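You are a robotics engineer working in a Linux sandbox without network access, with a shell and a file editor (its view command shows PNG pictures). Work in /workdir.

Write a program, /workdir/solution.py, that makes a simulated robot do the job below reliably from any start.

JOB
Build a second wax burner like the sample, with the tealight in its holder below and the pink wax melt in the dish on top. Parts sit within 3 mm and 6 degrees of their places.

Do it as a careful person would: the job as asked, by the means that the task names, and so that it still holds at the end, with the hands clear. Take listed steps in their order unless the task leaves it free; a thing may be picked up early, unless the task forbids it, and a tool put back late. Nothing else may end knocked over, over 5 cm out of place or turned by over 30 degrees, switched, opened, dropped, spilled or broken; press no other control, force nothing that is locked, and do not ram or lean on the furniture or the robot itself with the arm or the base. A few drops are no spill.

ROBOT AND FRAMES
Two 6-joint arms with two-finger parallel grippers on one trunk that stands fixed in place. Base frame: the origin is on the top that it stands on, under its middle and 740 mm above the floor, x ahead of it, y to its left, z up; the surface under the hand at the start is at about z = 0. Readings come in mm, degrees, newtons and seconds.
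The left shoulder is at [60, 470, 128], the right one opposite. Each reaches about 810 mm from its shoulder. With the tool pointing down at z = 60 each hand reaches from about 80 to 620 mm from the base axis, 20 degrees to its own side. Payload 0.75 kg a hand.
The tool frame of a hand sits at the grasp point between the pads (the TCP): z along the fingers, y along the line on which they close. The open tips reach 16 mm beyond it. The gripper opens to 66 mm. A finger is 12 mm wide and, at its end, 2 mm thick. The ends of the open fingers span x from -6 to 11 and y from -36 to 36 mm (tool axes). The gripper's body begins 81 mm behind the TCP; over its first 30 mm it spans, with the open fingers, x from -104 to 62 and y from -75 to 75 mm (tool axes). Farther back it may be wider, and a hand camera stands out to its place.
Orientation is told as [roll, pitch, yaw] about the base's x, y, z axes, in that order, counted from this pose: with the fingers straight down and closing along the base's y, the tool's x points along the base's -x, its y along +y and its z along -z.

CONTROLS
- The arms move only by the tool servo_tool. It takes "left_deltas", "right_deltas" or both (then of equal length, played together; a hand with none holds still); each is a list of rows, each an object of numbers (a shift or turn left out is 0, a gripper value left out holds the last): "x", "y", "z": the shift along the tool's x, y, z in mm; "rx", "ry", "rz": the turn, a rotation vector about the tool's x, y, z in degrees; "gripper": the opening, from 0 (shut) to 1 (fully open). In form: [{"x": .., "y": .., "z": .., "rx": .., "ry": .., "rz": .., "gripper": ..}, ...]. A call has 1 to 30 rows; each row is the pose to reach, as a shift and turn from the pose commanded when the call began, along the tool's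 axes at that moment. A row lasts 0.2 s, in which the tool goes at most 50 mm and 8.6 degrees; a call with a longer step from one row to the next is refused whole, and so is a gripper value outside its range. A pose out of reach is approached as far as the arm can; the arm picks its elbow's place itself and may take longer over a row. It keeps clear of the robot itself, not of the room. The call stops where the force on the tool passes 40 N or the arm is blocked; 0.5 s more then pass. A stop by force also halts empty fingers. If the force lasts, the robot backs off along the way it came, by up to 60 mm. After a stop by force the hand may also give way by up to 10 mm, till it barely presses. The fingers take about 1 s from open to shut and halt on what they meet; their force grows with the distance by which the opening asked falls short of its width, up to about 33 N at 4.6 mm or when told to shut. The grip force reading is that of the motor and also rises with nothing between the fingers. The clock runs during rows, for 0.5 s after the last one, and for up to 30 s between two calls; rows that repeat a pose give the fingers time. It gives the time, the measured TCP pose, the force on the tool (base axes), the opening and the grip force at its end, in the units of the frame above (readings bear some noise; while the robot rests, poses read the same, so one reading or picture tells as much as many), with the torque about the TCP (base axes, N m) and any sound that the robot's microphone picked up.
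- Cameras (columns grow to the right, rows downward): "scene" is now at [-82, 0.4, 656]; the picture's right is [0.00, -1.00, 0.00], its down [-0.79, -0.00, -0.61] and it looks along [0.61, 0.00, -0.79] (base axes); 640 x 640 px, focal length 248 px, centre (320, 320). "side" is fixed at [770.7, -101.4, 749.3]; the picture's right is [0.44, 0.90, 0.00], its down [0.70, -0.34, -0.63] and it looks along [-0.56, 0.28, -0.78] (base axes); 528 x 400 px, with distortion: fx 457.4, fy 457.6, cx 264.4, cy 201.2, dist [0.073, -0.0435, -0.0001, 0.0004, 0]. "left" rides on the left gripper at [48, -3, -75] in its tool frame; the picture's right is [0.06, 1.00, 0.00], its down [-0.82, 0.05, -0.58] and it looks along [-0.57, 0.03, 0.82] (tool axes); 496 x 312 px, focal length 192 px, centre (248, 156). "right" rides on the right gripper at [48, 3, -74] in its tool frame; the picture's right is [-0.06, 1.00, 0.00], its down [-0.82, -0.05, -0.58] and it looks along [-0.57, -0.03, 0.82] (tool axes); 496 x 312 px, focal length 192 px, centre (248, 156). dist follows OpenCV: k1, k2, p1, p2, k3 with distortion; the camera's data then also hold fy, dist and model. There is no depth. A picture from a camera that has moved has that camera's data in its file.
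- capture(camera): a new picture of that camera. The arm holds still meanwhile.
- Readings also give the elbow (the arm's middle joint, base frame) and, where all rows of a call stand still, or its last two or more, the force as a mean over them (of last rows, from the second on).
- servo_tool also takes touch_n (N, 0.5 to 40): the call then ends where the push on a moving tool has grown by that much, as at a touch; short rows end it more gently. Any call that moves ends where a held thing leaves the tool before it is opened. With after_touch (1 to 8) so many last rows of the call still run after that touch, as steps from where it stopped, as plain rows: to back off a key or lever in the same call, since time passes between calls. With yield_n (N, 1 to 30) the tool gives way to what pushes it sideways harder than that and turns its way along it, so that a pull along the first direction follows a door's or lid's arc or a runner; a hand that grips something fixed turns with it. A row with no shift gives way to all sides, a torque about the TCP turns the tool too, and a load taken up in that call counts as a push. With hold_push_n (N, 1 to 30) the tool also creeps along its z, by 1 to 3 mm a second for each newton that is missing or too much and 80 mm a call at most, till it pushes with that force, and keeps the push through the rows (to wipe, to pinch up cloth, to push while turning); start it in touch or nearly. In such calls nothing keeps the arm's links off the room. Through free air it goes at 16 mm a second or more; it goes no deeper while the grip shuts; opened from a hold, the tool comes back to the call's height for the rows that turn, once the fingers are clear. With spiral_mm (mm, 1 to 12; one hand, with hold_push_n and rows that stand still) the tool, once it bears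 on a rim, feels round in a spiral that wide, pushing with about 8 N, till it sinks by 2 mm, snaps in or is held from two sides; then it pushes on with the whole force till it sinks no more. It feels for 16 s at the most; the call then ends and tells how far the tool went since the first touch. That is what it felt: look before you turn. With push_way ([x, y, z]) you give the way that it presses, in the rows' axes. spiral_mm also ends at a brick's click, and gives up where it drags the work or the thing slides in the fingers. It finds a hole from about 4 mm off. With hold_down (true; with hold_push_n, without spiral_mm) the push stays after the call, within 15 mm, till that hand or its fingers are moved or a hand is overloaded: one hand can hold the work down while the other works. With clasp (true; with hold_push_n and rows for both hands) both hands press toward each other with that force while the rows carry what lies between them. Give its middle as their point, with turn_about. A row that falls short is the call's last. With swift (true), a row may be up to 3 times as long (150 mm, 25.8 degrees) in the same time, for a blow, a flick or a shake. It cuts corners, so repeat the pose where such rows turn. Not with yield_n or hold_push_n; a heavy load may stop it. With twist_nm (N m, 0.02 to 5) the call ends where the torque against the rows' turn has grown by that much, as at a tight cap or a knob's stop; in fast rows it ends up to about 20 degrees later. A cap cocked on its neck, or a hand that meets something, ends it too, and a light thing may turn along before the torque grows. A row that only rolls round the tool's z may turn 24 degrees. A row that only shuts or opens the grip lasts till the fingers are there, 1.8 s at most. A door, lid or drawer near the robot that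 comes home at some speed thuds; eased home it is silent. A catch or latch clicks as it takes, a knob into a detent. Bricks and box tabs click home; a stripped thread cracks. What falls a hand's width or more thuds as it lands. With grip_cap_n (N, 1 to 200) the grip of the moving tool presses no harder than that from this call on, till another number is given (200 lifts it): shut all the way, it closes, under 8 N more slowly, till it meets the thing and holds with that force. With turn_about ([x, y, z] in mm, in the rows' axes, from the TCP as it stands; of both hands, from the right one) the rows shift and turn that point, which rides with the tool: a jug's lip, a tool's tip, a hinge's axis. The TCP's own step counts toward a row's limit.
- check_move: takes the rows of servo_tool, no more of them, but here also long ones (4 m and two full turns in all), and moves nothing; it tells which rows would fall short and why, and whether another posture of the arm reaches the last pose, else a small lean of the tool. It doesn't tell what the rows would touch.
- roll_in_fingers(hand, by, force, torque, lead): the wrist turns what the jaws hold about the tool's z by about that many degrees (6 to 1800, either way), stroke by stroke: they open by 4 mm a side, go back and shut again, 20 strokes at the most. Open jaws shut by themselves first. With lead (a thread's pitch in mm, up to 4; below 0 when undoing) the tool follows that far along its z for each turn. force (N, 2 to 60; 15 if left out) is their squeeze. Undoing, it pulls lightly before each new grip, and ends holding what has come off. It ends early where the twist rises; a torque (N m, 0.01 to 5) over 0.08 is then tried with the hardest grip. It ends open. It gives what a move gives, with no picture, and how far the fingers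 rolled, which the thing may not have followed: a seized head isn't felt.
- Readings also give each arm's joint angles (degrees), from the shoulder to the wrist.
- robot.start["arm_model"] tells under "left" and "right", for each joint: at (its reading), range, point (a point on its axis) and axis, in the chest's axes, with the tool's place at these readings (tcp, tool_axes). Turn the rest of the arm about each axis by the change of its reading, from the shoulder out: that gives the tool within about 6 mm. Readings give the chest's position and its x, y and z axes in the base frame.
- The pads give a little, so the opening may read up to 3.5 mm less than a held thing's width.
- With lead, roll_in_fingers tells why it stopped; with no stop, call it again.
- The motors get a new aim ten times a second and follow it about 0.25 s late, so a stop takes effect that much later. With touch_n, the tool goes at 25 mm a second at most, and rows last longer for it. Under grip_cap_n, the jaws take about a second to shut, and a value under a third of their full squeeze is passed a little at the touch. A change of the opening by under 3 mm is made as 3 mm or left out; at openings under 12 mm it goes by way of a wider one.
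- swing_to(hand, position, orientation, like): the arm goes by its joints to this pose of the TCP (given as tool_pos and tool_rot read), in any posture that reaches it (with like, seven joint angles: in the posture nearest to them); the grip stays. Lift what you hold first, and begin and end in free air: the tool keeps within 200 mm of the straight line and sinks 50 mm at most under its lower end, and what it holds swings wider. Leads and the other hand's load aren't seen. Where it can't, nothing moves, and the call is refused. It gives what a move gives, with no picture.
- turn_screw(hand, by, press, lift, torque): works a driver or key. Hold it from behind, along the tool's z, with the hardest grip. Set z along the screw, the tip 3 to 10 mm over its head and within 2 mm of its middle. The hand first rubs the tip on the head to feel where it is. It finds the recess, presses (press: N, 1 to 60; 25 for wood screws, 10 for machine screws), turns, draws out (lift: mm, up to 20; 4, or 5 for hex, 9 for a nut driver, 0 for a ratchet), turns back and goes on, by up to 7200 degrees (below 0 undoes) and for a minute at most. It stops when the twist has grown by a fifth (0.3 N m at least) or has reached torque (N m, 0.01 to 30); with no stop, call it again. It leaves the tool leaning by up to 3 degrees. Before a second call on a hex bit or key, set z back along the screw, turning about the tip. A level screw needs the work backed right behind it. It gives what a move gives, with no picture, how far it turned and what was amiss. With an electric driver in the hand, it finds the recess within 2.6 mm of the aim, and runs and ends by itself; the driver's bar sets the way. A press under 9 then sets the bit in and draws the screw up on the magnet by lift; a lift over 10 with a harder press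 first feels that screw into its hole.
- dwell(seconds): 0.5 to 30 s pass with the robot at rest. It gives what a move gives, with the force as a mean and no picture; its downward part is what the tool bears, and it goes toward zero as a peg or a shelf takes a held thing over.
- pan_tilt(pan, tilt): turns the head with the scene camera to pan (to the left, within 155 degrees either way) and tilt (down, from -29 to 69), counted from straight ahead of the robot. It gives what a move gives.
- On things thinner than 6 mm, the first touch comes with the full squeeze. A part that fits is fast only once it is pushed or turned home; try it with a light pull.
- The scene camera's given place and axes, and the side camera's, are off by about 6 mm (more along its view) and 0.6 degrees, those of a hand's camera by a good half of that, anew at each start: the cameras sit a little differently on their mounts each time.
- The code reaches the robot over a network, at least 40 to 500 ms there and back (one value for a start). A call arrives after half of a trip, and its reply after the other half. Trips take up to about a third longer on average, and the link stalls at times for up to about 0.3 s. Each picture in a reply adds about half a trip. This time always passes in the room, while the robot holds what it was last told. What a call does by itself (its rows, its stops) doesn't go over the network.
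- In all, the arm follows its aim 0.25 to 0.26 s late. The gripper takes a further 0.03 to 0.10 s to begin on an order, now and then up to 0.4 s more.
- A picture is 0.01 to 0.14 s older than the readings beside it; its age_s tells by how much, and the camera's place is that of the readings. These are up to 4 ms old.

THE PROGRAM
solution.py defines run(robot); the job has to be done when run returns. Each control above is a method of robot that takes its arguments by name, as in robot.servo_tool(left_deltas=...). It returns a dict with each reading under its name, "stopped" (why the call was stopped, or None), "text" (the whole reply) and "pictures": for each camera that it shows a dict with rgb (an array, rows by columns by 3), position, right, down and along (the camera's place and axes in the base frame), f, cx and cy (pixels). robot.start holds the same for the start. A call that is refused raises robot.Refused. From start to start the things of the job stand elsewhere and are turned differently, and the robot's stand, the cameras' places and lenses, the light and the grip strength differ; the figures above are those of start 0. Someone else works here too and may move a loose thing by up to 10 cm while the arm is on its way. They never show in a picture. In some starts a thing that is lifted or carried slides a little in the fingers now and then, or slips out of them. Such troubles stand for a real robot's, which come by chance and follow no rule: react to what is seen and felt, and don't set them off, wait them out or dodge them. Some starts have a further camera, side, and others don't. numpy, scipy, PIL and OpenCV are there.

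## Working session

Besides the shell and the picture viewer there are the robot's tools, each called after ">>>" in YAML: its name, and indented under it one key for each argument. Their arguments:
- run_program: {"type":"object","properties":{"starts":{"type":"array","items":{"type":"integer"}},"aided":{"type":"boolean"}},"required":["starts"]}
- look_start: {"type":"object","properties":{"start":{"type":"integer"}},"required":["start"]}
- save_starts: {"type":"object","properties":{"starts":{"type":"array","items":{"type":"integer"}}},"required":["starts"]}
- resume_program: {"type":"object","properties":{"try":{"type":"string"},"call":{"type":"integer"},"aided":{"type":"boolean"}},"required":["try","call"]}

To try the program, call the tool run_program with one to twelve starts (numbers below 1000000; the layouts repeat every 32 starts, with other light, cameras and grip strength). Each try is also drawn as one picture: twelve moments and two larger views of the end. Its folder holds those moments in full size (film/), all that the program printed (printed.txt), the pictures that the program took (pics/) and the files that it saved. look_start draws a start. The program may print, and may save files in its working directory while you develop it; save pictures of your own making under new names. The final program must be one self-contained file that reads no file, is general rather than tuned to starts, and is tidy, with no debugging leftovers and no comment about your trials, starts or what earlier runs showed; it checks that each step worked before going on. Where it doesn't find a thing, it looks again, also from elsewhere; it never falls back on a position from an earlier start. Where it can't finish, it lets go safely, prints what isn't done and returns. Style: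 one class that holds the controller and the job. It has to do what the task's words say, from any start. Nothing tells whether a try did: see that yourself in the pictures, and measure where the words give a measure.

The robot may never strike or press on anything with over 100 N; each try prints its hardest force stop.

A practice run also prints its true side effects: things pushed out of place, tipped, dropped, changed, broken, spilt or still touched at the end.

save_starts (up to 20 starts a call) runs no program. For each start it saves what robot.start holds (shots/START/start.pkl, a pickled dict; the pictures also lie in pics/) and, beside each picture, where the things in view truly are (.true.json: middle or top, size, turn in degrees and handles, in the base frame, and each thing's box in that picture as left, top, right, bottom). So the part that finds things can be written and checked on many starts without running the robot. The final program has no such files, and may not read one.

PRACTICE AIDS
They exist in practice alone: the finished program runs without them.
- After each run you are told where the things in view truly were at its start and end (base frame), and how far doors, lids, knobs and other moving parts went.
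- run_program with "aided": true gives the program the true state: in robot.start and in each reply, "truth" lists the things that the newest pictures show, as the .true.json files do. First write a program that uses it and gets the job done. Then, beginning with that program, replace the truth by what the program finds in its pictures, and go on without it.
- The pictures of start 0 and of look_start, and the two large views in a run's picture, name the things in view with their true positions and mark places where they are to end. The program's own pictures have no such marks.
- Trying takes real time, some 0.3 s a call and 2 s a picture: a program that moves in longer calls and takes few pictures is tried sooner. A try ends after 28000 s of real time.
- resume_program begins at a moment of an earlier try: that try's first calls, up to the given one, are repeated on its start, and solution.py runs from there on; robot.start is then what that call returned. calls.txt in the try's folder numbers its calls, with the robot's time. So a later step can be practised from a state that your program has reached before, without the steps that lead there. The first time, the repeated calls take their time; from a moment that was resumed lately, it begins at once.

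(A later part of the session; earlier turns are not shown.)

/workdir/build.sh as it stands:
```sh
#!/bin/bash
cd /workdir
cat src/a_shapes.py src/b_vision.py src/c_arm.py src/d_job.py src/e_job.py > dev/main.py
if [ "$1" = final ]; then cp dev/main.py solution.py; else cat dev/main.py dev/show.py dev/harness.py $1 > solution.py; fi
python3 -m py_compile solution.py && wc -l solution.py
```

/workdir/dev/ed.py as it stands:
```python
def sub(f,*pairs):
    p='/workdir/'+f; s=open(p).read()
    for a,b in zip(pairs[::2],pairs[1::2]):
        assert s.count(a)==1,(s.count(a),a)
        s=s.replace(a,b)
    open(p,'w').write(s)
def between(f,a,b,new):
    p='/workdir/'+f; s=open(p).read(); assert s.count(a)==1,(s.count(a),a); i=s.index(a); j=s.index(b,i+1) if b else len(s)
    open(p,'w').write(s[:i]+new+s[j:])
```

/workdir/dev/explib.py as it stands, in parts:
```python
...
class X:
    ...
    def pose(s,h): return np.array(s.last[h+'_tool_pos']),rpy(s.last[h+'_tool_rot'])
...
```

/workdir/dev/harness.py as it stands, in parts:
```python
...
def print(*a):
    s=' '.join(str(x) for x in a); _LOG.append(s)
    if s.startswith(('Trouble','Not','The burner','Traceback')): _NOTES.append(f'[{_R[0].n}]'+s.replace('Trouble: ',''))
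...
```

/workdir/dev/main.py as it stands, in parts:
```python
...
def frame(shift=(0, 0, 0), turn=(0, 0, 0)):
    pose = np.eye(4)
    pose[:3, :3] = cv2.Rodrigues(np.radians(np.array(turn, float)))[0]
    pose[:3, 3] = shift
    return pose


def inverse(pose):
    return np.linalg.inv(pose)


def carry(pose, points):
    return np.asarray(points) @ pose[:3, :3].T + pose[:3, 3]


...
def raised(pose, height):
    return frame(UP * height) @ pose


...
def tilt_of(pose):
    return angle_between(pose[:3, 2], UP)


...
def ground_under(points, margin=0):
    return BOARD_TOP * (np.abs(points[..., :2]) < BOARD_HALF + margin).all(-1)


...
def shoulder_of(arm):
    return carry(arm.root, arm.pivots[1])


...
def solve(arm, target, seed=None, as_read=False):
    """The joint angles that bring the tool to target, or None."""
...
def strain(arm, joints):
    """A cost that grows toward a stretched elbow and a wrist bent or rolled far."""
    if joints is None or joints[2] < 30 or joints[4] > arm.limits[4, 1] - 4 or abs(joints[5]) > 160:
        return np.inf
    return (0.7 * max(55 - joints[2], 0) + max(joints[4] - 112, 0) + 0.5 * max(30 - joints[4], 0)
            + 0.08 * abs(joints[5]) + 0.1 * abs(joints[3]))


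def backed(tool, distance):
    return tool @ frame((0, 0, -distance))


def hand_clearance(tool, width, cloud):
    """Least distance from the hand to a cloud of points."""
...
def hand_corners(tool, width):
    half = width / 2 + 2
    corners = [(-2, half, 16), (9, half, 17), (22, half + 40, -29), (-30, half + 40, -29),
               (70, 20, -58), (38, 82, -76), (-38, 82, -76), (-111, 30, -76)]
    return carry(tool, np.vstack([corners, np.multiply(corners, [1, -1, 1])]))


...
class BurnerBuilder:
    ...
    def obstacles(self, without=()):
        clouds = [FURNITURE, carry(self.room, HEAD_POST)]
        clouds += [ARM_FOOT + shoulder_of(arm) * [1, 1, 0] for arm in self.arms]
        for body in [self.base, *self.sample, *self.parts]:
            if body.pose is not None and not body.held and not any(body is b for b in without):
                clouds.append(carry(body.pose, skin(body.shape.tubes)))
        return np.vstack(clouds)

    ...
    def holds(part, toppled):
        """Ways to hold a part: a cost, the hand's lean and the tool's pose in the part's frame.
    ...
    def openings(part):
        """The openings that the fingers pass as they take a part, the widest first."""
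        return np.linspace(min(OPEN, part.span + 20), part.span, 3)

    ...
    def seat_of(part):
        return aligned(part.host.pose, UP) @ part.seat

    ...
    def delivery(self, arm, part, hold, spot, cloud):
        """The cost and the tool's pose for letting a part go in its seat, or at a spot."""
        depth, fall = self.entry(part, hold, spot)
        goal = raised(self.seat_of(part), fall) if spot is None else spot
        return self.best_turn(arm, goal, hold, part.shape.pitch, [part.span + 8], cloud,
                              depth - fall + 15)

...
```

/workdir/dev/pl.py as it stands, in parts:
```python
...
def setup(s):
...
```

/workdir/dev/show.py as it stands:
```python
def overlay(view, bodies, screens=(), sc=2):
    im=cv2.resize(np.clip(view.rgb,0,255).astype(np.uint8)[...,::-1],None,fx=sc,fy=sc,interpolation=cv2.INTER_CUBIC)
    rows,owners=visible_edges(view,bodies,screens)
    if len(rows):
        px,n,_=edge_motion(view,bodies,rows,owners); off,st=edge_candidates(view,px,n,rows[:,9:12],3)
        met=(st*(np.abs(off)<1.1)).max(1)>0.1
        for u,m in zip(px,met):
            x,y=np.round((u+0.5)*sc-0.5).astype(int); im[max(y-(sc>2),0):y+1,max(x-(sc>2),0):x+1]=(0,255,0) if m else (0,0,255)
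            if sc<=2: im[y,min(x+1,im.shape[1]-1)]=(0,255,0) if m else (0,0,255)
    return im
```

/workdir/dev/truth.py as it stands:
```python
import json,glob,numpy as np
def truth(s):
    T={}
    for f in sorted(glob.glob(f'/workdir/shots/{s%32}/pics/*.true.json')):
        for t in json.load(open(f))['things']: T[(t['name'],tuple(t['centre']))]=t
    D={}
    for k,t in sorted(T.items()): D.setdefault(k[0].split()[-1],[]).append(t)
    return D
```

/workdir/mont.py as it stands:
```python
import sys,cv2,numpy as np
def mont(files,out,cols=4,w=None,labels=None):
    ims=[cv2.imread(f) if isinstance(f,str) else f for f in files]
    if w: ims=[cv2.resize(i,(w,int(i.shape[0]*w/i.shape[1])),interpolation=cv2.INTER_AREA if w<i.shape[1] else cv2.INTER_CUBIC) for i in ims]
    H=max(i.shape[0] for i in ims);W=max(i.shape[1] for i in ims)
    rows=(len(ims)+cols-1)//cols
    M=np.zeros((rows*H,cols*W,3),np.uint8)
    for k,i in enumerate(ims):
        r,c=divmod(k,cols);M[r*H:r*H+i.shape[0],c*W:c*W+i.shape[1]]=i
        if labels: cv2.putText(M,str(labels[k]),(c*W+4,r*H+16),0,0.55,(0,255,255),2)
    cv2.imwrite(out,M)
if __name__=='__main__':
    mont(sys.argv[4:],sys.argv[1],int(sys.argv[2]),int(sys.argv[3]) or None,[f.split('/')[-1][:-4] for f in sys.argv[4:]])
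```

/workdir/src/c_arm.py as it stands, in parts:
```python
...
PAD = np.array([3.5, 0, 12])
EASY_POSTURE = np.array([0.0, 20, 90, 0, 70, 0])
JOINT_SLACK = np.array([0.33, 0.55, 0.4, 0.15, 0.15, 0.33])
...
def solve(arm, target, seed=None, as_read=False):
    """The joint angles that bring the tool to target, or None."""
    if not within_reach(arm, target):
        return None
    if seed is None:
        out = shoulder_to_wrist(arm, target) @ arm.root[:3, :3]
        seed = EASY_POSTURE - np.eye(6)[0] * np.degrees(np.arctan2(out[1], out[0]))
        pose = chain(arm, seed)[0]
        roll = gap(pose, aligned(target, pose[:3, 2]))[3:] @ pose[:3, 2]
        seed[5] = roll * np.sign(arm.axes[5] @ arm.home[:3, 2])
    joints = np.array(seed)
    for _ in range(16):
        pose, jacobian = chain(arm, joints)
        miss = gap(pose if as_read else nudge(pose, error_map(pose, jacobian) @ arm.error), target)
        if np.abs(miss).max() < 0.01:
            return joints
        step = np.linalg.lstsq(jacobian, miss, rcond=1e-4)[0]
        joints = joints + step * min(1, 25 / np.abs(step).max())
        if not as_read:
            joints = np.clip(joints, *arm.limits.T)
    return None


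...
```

```bash
cd /workdir/dev; cat pl2.py pl3.py; ls ../shots/27 ../shots/27/pics; cat > pl4.py <<'E'
from pl import *
b=setup(27)
for p in b.parts:
    if p.pose is not None: print(p.name, carry(inverse(b.room),p.pose[:3,3]), p.pose[:3,3], tilt_of(p.pose))
print('room',b.room[:3,3], [shoulder_of(a) for a in b.arms])
E
python3 pl4.py
```

```text
from pl import *
for s,name in [(2,'dish'),(21,'dish'),(19,'holder'),(20,'tealight'),(27,'tealight'),(3,'melt')]:
    b=setup(s); p=named(b.parts,name); K=inverse(b.room)
    print(s,name,'kit',p.pose[:3,3],'axis',p.pose[:3,2],'base',carry(K,p.pose[:3,3]),'dist',[length((p.pose[:3,3]-shoulder_of(a))[:2]).round() for a in b.arms],'nbrs',[(q.name,length((q.pose-p.pose)[:2,3]).round()) for q in b.parts if q is not p and q.pose is not None and length((q.pose-p.pose)[:2,3])<110])
a=b.arms[0]; print(a.pivots,a.limits,a.home[:3,3],a.zero)
from pl import *
for s,name in [(2,'dish'),(19,'holder'),(20,'tealight'),(27,'tealight'),(3,'melt')]:
    b=setup(s); p=named(b.parts,name); cloud=b.obstacles([p,p.host]); print(s,name)
    for arm in b.arms:
        out=[]
        for lean in (0,12,-12,22,-22,32,-32,42,52):
            hold=raised(frame(turn=(0,-lean,0))@DOWN@frame(-PAD),p.pad)
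            c,t=b.best_turn(arm,p,p.pose,hold,b.opening(p),cloud,p.depth+20)
            c2,t2=b.best_turn(arm,p,b.seat_of(p) if p.host.pose is not None and p.host.name=='base' else frame((0,38,30)),hold,p.span+6,cloud,p.depth+20)
            out.append(f'{lean}: {c:.0f}/{c2:.0f}'+(f' r{hand_clearance(t,b.opening(p),cloud):.0f}' if t is not None else ''))
        print('  ',arm.name,' | '.join(out))
../shots/27:
pics
start.pkl

../shots/27/pics:
000_left.json
000_left.png
000_left.true.json
000_right.json
000_right.png
000_right.true.json
000_scene.json
000_scene.png
000_scene.true.json
000_side.json
000_side.png
000_side.true.json
holder [112.  69.   9.] [-56.87 -62.02   9.  ] 0.0
tealight [  92.  -116.     9.5] [128.72 -75.55   9.5 ] 0.0
leg 1 [ 233.05 -104.2    14.  ] [112.  65.  14.] 0.0
leg 2 [ 183.08 -102.46   14.  ] [112.  15.  14.] 0.0
leg 3 [ 133.11 -100.71   14.  ] [112. -35.  14.] 0.0
ring [211.93 150.69  18.  ] [-142.   35.   18.] 0.0
dish [227. 287.   9.] [-278.75   45.3     9.  ] 0.0
melt [ 91. 166.   9.] [-153.08  -86.39    9.  ] 0.0
room [  16.   -171.55    0.  ] [array([-455.81, -127.99,  127.9 ]), array([483.62, -95.18, 127.9 ])]
```

>>> look_start:
  start: 27

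```text
time: 0.0
left_tool_pos: [412.8, 285.7, 225.2]
left_tool_rot: [0.5, 1.1, -0.2]
left_ft_force: [0.9, 0.2, -0.2]
left_torque: [0.02, -0.01, 0.03]
left_width: 65.9
left_grip_force: 0.0
left_joint angles: [27.6, 8.3, 0.0, 80.0, 0.0, 92.9, 27.4]
left_elbow: [151.0, 422.9, 416.0]
right_tool_pos: [350.3, -35.8, 223.1]
right_tool_rot: [-1.1, 0.7, 0.4]
right_ft_force: [0.1, -0.1, 1.0]
right_torque: [-0.01, 0.03, 0.02]
right_width: 65.9
right_grip_force: 0.1
right_joint angles: [56.2, 44.6, 0.0, 21.1, 0.1, 115.5, 55.7]
right_elbow: [201.0, -260.0, 299.9]
chest position: [0.0, -0.0, 127.9]
chest axes: [[1.0, 0.0, 0.0], [0.0, 1.0, 0.0], [0.0, 0.0, 1.0]]
head pan, tilt: [20.3, 66.6]
pictures: runs/015_start27/pics/000_scene.png, runs/015_start27/pics/000_right.png, runs/015_start27/pics/000_left.png, runs/015_start27/pics/000_side.png
```

View /workdir/runs/015_start27/pics/000_scene.png

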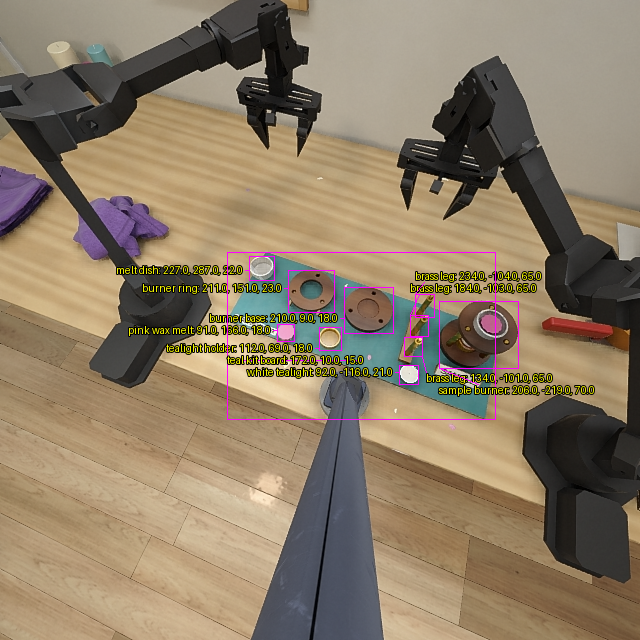

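View /workdir/runs/015_start27/pics/000_side.png

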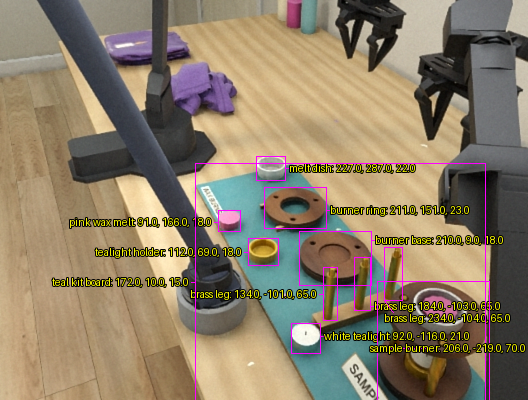

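```bash
cd /workdir/dev; cat > pl4.py <<'E'
from pl import *
b=setup(27); h=b.parts[0]; h.pose=b.seat_of(h); h.built=True
p=b.parts[1]; cloud=b.obstacles([p])
for arm in b.arms:
  for cost,lean,hold in list(b.holds(p,False))[::2]:
    out=[]
    for turn in range(0,360,15):
        tool=p.pose@frame(turn=(0,0,turn))@hold
        j=solve(arm,tool)
        if j is None: continue
        ws=b.openings(p)
        rooms=[hand_clearance(w,ws[0],cloud) for w in (tool,backed(tool,20),backed(tool,45),raised(tool,34))]
        c=hand_corners(tool,ws[0]); g=(c[:,2]-ground_under(c,2)).min()
        if min(rooms)>-6: out.append(f'{turn}:r{np.round(rooms).astype(int)} g{g:.0f} s{strain(arm,j):.0f}')
    print(arm.name,lean,' | '.join(out), 'deliv',b.delivery(arm,p,hold,None,b.obstacles([p,h]))[0])
E
python3 pl4.py
```

```text
left 0 75:r[-4 -1  1  0] g8 s23 | 90:r[-2  7  7  7] g8 s24 | 105:r[-2 14 15 15] g9 s24 | 120:r[-2 17 17 17] g8 s25 | 135:r[-2  6  6  6] g8 s25 | 150:r[-4 -2  0 -2] g8 s26 | 240:r[-4  0  2  2] g8 s25 | 255:r[-2  0  2  2] g8 s24 | 330:r[-2  6 10 10] g8 sinf | 345:r[-4  0  2  2] g8 sinf deliv 0.40229765010824403
left 12 90:r[ 9 13 17 10] g8 s23 | 105:r[10 18 21 18] g8 sinf deliv 0.6391812248237674
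left -12 270:r[-3 10 15 17] g8 s23 deliv 2.5301548788029655
left 22 90:r[13 13 13 13] g8 s23 deliv 1.0263980494056533
left -22 270:r[ 8 13 13 13] g8 s23 deliv 6.622353711988426
left 32 90:r[13 13 13 13] g8 s25 deliv 5.500815971279527
left 42 90:r[11 11 13 13] g8 s27 deliv 16.7497617887004
left 52 90:r[ 4  4 13 13] g8 s29 deliv 25.521123700256734
right 0  deliv 0.035847039990271064
right 12  deliv 0.05213905721477155
right -12  deliv 5.302774289465692
right 22  deliv 0.08049466218466265
right -22  deliv 7.087915902000896
right 32  deliv 15.694131900291765
right 42  deliv inf
right 52  deliv inf
```

```bash
cd /workdir/dev; cat > pl4.py <<'E'
from pl import *
b=setup(27); h=b.parts[0]; h.pose=b.seat_of(h); h.built=True
p=b.parts[1]; cloud=b.obstacles([p])
print(b.arms[1].limits.T)
for arm in b.arms:
  for cost,lean,hold in list(b.holds(p,False))[::2]:
    out=[]
    for turn in range(0,360,15):
        tool=p.pose@frame(turn=(0,0,turn))@hold
        j=solve(arm,tool)
        ws=b.openings(p)
        ways=(tool,backed(tool,20),backed(tool,45),raised(tool,34))
        rooms=[hand_clearance(w,ws[0],cloud) for w in ways]
        if min(rooms)>-3: out.append(f'{turn}:r{np.round(rooms).astype(int)} {None if j is None else j.round()} {None if j is None else [round(min(999,strain(arm,solve(arm,w,j)))) for w in ways]}')
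    print(arm.name,lean,'\n    '.join(out))
E
python3 pl4.py
```

```text
[[-173. -102.   16. -173. -103. -173.]
 [ 173.   68.  176.  173.  124.  173.]]
left 0 90:r[-2  7  7  7] [87. 59. 31.  0. 90. 84.] [24, 999, 999, 999]
    105:r[-2 14 15 15] [87. 58. 32.  0. 90. 99.] [24, 999, 999, 999]
    120:r[-2 17 17 17] [ 87.  58.  33.   0.  89. 115.] [25, 999, 999, 999]
    135:r[-2  6  6  6] [ 87.  57.  34.   0.  89. 130.] [25, 999, 999, 999]
    255:r[-2  0  2  2] [  87.   58.   33.   -0.   89. -110.] [24, 999, 999, 999]
    330:r[-2  6 10 10] [ 87.  60.  28.  -0.  92. -35.] [999, 999, 999, 999]
left 12 90:r[ 9 13 17 10] [ 91.  57.  34. -12.  88.  89.] [23, 26, 999, 999]
    105:r[10 18 21 18] [ 91.  65.  20. -12.  98. 102.] [999, 999, 999, 999]
    120:r[10 19 20 17] None None
    135:r[ 8 12 17 10] None None
    150:r[ 4  8 11  4] None None
    165:r[-3  1  8 -2] None None
left -12 0:r[0 3 7 1] None None
    270:r[-3 10 15 17] [ 92.  57.  35. -12.  88. -90.] [23, 25, 999, 999]
    285:r[-2 11 31 24] None None
    300:r[-3 11 25 22] None None
    315:r[-2 10 26 22] None None
    330:r[ 3  9 24 16] None None
    345:r[ 4  8 11  9] None None
left 22 90:r[13 13 13 13] [ 94.  58.  35. -22.  88.  93.] [23, 26, 999, 999]
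    105:r[16 23 29 19] None None
    120:r[12 22 25 20] None None
    135:r[ 8 20 26 15] None None
    150:r[ 8 17 23 11] None None
    165:r[ 3  6 11  4] None None
left -22 270:r[ 8 13 13 13] [ 95.  58.  36. -22.  88. -86.] [23, 25, 999, 999]
    285:r[10 18 34 27] None None
    300:r[10 21 31 25] None None
    315:r[ 7 20 26 25] None None
    330:r[ 7 18 24 19] None None
    345:r[ 4  6 11 10] None None
left 32 90:r[13 13 13 13] [ 98.  59.  35. -32.  89.  97.] [25, 27, 999, 999]
    105:r[14 17 32 23] None None
    120:r[11 20 28 22] None None
    135:r[ 8 20 26 21] None None
    150:r[ 7 18 24 16] None None
    165:r[ 3  6 11  7] None None
left 42 90:r[11 11 13 13] [100.  62.  34. -41.  91. 100.] [27, 29, 999, 999]
    105:r[13 13 24 24] None None
    120:r[12 19 33 23] None None
    135:r[ 9 19 27 23] None None
    150:r[ 7 14 21 18] None None
    165:r[ 2  6 11  6] None None
left 52 90:r[ 4  4 13 13] [103.  66.  32. -51.  94. 103.] [29, 999, 999, 999]
    105:r[13 13 15 18] None None
    120:r[12 17 29 26] None None
    135:r[ 6 16 29 23] None None
    150:r[ 4  9 19 18] None None
    165:r[ 4  6 -1  6] None None
right 0 90:r[-2  7  7  7] None None
    105:r[-2 14 15 15] None None
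    120:r[-2 17 17 17] None None
    135:r[-2  6  6  6] None None
    255:r[-2  0  2  2] None None
    330:r[-2  6 10 10] None None
right 12 90:r[ 9 13 17 10] None None
    105:r[10 18 21 18] None None
    120:r[10 19 20 17] None None
    135:r[ 8 12 17 10] None None
    150:r[ 4  8 11  4] None None
    165:r[-3  1  8 -2] None None
right -12 0:r[0 3 7 1] None None
    270:r[-3 10 15 17] None None
    285:r[-2 11 31 24] None None
    300:r[-3 11 25 22] None None
    315:r[-2 10 26 22] None None
    330:r[ 3  9 24 16] None None
    345:r[ 4  8 11  9] None None
right 22 90:r[13 13 13 13] None None
    105:r[16 23 29 19] None None
    120:r[12 22 25 20] None None
    135:r[ 8 20 26 15] None None
    150:r[ 8 17 23 11] None None
    165:r[ 3  6 11  4] None None
right -22 270:r[ 8 13 13 13] None None
    285:r[10 18 34 27] None None
    300:r[10 21 31 25] None None
    315:r[ 7 20 26 25] None None
    330:r[ 7 18 24 19] None None
    345:r[ 4  6 11 10] None None
right 32 90:r[13 13 13 13] None None
    105:r[14 17 32 23] None None
    120:r[11 20 28 22] None None
    135:r[ 8 20 26 21] None None
    150:r[ 7 18 24 16] None None
    165:r[ 3  6 11  7] None None
right 42 90:r[11 11 13 13] None None
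    105:r[13 13 24 24] None None
    120:r[12 19 33 23] None None
    135:r[ 9 19 27 23] None None
    150:r[ 7 14 21 18] None None
    165:r[ 2  6 11  6] None None
right 52 90:r[ 4  4 13 13] None None
    105:r[13 13 15 18] None None
    120:r[12 17 29 26] None None
    135:r[ 6 16 29 23] None None
    150:r[ 4  9 19 18] None None
    165:r[ 4  6 -1  6] None None
```

```bash
cd /workdir/dev; cat > pl5.py <<'E'
from pl import *
b=setup(27)
for a in b.arms: print(a.name,a.axes,a.zero,a.limits.T,a.home[:3,2])
E
python3 pl5.py
```

```text
left [[ 0.    0.   -1.  ]
 [ 0.46  0.89  0.  ]
 [ 0.46  0.89  0.  ]
 [-0.89  0.46 -0.03]
 [ 0.46  0.89 -0.  ]
 [ 0.02 -0.01  1.  ]] [27.59  8.35 79.99  0.03 92.91 27.35] [[-173. -102.   16. -173. -103. -173.]
 [ 173.   68.  176.  173.  124.  173.]] [-0.02  0.01 -1.  ]
right [[ 0.    0.    1.  ]
 [-0.83  0.56  0.  ]
 [-0.83  0.56  0.  ]
 [ 0.51  0.76  0.41]
 [-0.83  0.56  0.  ]
 [-0.01 -0.02 -1.  ]] [ 56.21  44.63  21.15   0.05 115.53  55.74] [[-173. -102.   16. -173. -103. -173.]
 [ 173.   68.  176.  173.  124.  173.]] [-0.01 -0.02 -1.  ]
```

```bash
cd /workdir/dev; python3 - <<'E'
from ed import *
sub('src/c_arm.py',"""        seed = EASY_POSTURE - np.eye(6)[0] * np.degrees(np.arctan2(out[1], out[0]))
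""","""        seed = np.r_[np.degrees(np.arctan2(out[1], out[0])) * arm.axes[0, 2], EASY_POSTURE]
""","EASY_POSTURE = np.array([0.0, 20, 90, 0, 70, 0])","EASY_POSTURE = (20, 90, 0, 70, 0)")
E
cd ..; grep -n EASY_POSTURE src/*.py; ./build.sh; cd dev; time python3 pl.py
```

```text
src/c_arm.py:6:EASY_POSTURE = (20, 90, 0, 70, 0)
src/c_arm.py:75:        seed = np.r_[np.degrees(np.arctan2(out[1], out[0])) * arm.axes[0, 2], EASY_POSTURE]
1739 solution.py
0 hol l1/0 | tea l23/22 | leg l12/0 | leg l13/0 | leg l3/0 | rin l4/0 | dis l22/22 | mel r8/12>-180,260 l1/0 3s
1 hol l2/0 | tea r1/0>-180,240 l1/0 | leg l13/0 | leg l13/0 | leg l3/0 | rin l4/0 | dis l22/22 | mel r0/0>-180,240 l1/0 3s
2 hol l0/0 | tea^15 r51/42 | leg l13/0 | leg l12/0 | leg l2/0 | rin l9/0 | dis^18 r3/0>-140,240 l7/0 | mel^23 r5/0>-140,240 l0/0 3s
3 hol l1/0 | tea l42/32 | leg l13/0 | leg l13/0 | leg l3/0 | rin l4/0 | dis l15/12 | mel^30 l50/32>-60,180 l1/0 2s
4 hol l1/0 | tea^19 l50/32 | leg l12/0 | leg l13/0 | leg l3/0 | rin l5/0 | dis^12 l46/32 | mel l2/0 2s
5 hol l0/0 | tea^17 r5/0>-240,240 l0/0 | leg l12/0 | leg l12/0 | leg l2/0 | rin l3/0 | dis^18 l10/0 | mel^22 l40/32>-60,180 l1/0 3s
6 hol l18/22 | tea l16/12 | leg l13/0 | leg l12/0 | leg l2/0 | rin l9/0 | dis l45/32 | mel r1/0>-140,260 l1/0 3s
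7 hol l3/0 | tea l4/0 | leg r20/-12 | leg l21/0 | leg r2/0 | rin l5/0 | dis l9/0 | mel l7/0 3s
8 hol l2/0 | tea^16 l8/0 | leg l13/0 | leg l13/0 | leg l2/0 | rin l4/0 | dis^14 r28/32>-200,260 l8/0 | mel r0/0>-200,260 l0/0 2s
9 hol^15 l40/32 | tea l2/0 | leg l12/0 | leg l13/0 | leg l2/0 | rin l5/0 | dis l13/0 | mel^25 r8/0>-200,240 l1/0 2s
10 hol l4/0 | tea l31/32 | leg l13/0 | leg l13/0 | leg l3/0 | rin l6/0 | dis l33/32 | mel r15/22>-180,260 l1/0 3s
11 hol l8/-12 | tea r10/12>-220,260 l0/0 | leg l13/0 | leg l13/0 | leg l2/0 | rin l4/0 | dis l30/22 | mel l51/12 3s
12 hol l1/0 | tea^18 r7/0>-160,260 l1/0 | leg l12/0 | leg l13/0 | leg l3/0 | rin l7/0 | dis l32/32 | mel l1/0 2s
13 hol l6/0 | tea l17/22 | leg l13/0 | leg l12/0 | leg l2/0 | rin l9/0 | dis r3/0>-120,260 l7/0 | mel r16/22>-120,260 l0/0 3s
14 hol^17 r17/22>-200,260 l0/0 | tea l4/0 | leg l13/0 | leg l13/0 | leg l2/0 | rin l4/0 | dis l31/32 | mel l12/0 3s
15 hol l31/32 | tea^27 r9/0>-180,260 l1/0 | leg l12/0 | leg l13/0 | leg l3/0 | rin l4/0 | dis l8/0 | mel r2/0>-180,260 l1/0 3s
16 hol l13/-12 | tea l47/32 | leg l12/0 | leg l12/0 | leg l2/0 | rin l5/0 | dis l22/22 | mel r17/22>-200,260 l1/0 3s
17 hol l8/12 | tea l16/22 | leg l12/0 | leg l12/0 | leg l2/0 | rin l9/0 | dis^23 r4/0>-140,260 l7/0 | mel r10/12>-140,260 l0/0 4s
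18 hol l16/22 | tea l7/12 | leg l13/0 | leg l12/0 | leg l2/0 | rin l9/0 | dis^13 r1/0>-160,260 l7/0 | mel l0/0 3s
19 hol r37/22 | tea l1/0 | leg l14/0 | leg l10/0 | leg l1/0 | rin l4/0 | dis l9/0 | mel l1/0 2s
20 hol^16 l2/0 | tea^30 l58/42 | leg l12/0 | leg l13/0 | leg l2/0 | rin l5/0 | dis l14/12 | mel r4/0>-200,240 l1/0 7s
21 hol^16 l42/32 | tea^16 l5/0 | leg l12/0 | leg l12/0 | leg l2/0 | rin l5/0 | dis^18 r2/0>-160,240 l7/0 | mel r4/0>-160,240 l0/0 2s
22 hol^15 r42/32 | tea l8/12 | leg l13/0 | leg l12/0 | leg l2/0 | rin l9/0 | dis l28/22 | mel r1/0>-140,260 l0/0 3s
23 hol r3/0>-200,240 l1/0 | tea l1/0 | leg l13/0 | leg l13/0 | leg l3/0 | rin l4/0 | dis^16 l40/32 | mel r1/0>-200,240 l1/0 2s
24 hol l0/0 | tea l34/32 | leg l12/0 | leg l12/0 | leg l2/0 | rin l9/0 | dis^19 r3/0>-140,260 l7/0 | mel r1/0>-140,260 l0/0 3s
25 hol l11/-12 | tea^23 l45/32 | leg l13/0 | leg l12/0 | leg l2/0 | rin l3/0 | dis l16/12 | mel r14/22>-220,240 l0/0 3s
26 hol l1/0 | tea l10/12 | leg l12/0 | leg l13/0 | leg l2/0 | rin l5/0 | dis l16/12 | mel r4/0>-180,220 l0/0 3s
27 hol l2/0 | tea r23/22 | leg r10/0 | leg r21/0 | leg r2/0 | rin l5/0 | dis l9/0 | mel l1/0 3s
28 hol^15 l50/32 | tea l9/12 | leg l13/0 | leg l13/0 | leg l2/0 | rin l4/0 | dis l19/12 | mel l53/12 3s
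29 hol l49/32 | tea^16 r51/42 | leg l13/0 | leg l12/0 | leg l2/0 | rin l9/0 | dis l19/12 | mel^21 r6/0>-140,240 l0/0 3s
30 hol l3/0 | tea l7/0 | leg r15/0 | leg r22/12 | leg r2/0 | rin l5/0 | dis l10/0 | mel l1/0 3s
31 hol^18 r24/22>-200,260 l1/0 | tea l4/0 | leg l13/0 | leg l13/0 | leg l3/0 | rin l4/0 | dis^23 r3/0>-200,260 l8/0 | mel l20/22>-200,260 l1/0 4s
real	0m54.703s
user	1m47.191s
sys	0m0.307s
```

```bash
cd /workdir; time python3 dev/v2.py
```

```text
0 [-3.8 -1.9  0.4] [1373, 660] ['holder 1', 'tealight 1', 'dish 2', 'melt 2'] 0.8
1 [ 2.7 -2.2 -0.5] [1385, 540] ['holder 1', 'tealight 2', 'dish 1', 'melt 1'] 0.8
2 [ 6.  -1.  -0.2] [1409, 1408, 1407, 572, 561, 554] ['holder 1', 'tealight 6', 'dish 3', 'melt 4'] 1.2
3 [ 0.5 -0.6  0. ] [1387, 525] ['holder 1', 'tealight 3', 'dish 1', 'melt 7'] 0.7
4 [7.6 5.9 0.1] [1416, 714] ['holder 1', 'tealight 7', 'dish 4', 'melt 0'] 0.8
5 [-5.7 -3.   0.3] [1359, 698] ['holder 1', 'tealight 5', 'dish 813', 'melt NONE'] 0.8
6 [-5.2  6.4  0.4] [1379, 613] ['holder 2', 'tealight 2', 'dish 1', 'melt 0'] 0.8
Traceback (most recent call last):
  File "/workdir/dev/v2.py", line 21, in <module>
    try: b.survey()
         ~~~~~~~~^^
  File "<string>", line 1031, in survey
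  File "<string>", line 1184, in search
  File "<string>", line 1201, in classify
  File "<string>", line 1348, in seat_of
  File "<string>", line 68, in aligned
TypeError: 'NoneType' object is not subscriptable

real	0m6.978s
user	0m9.699s
sys	0m0.147s
```

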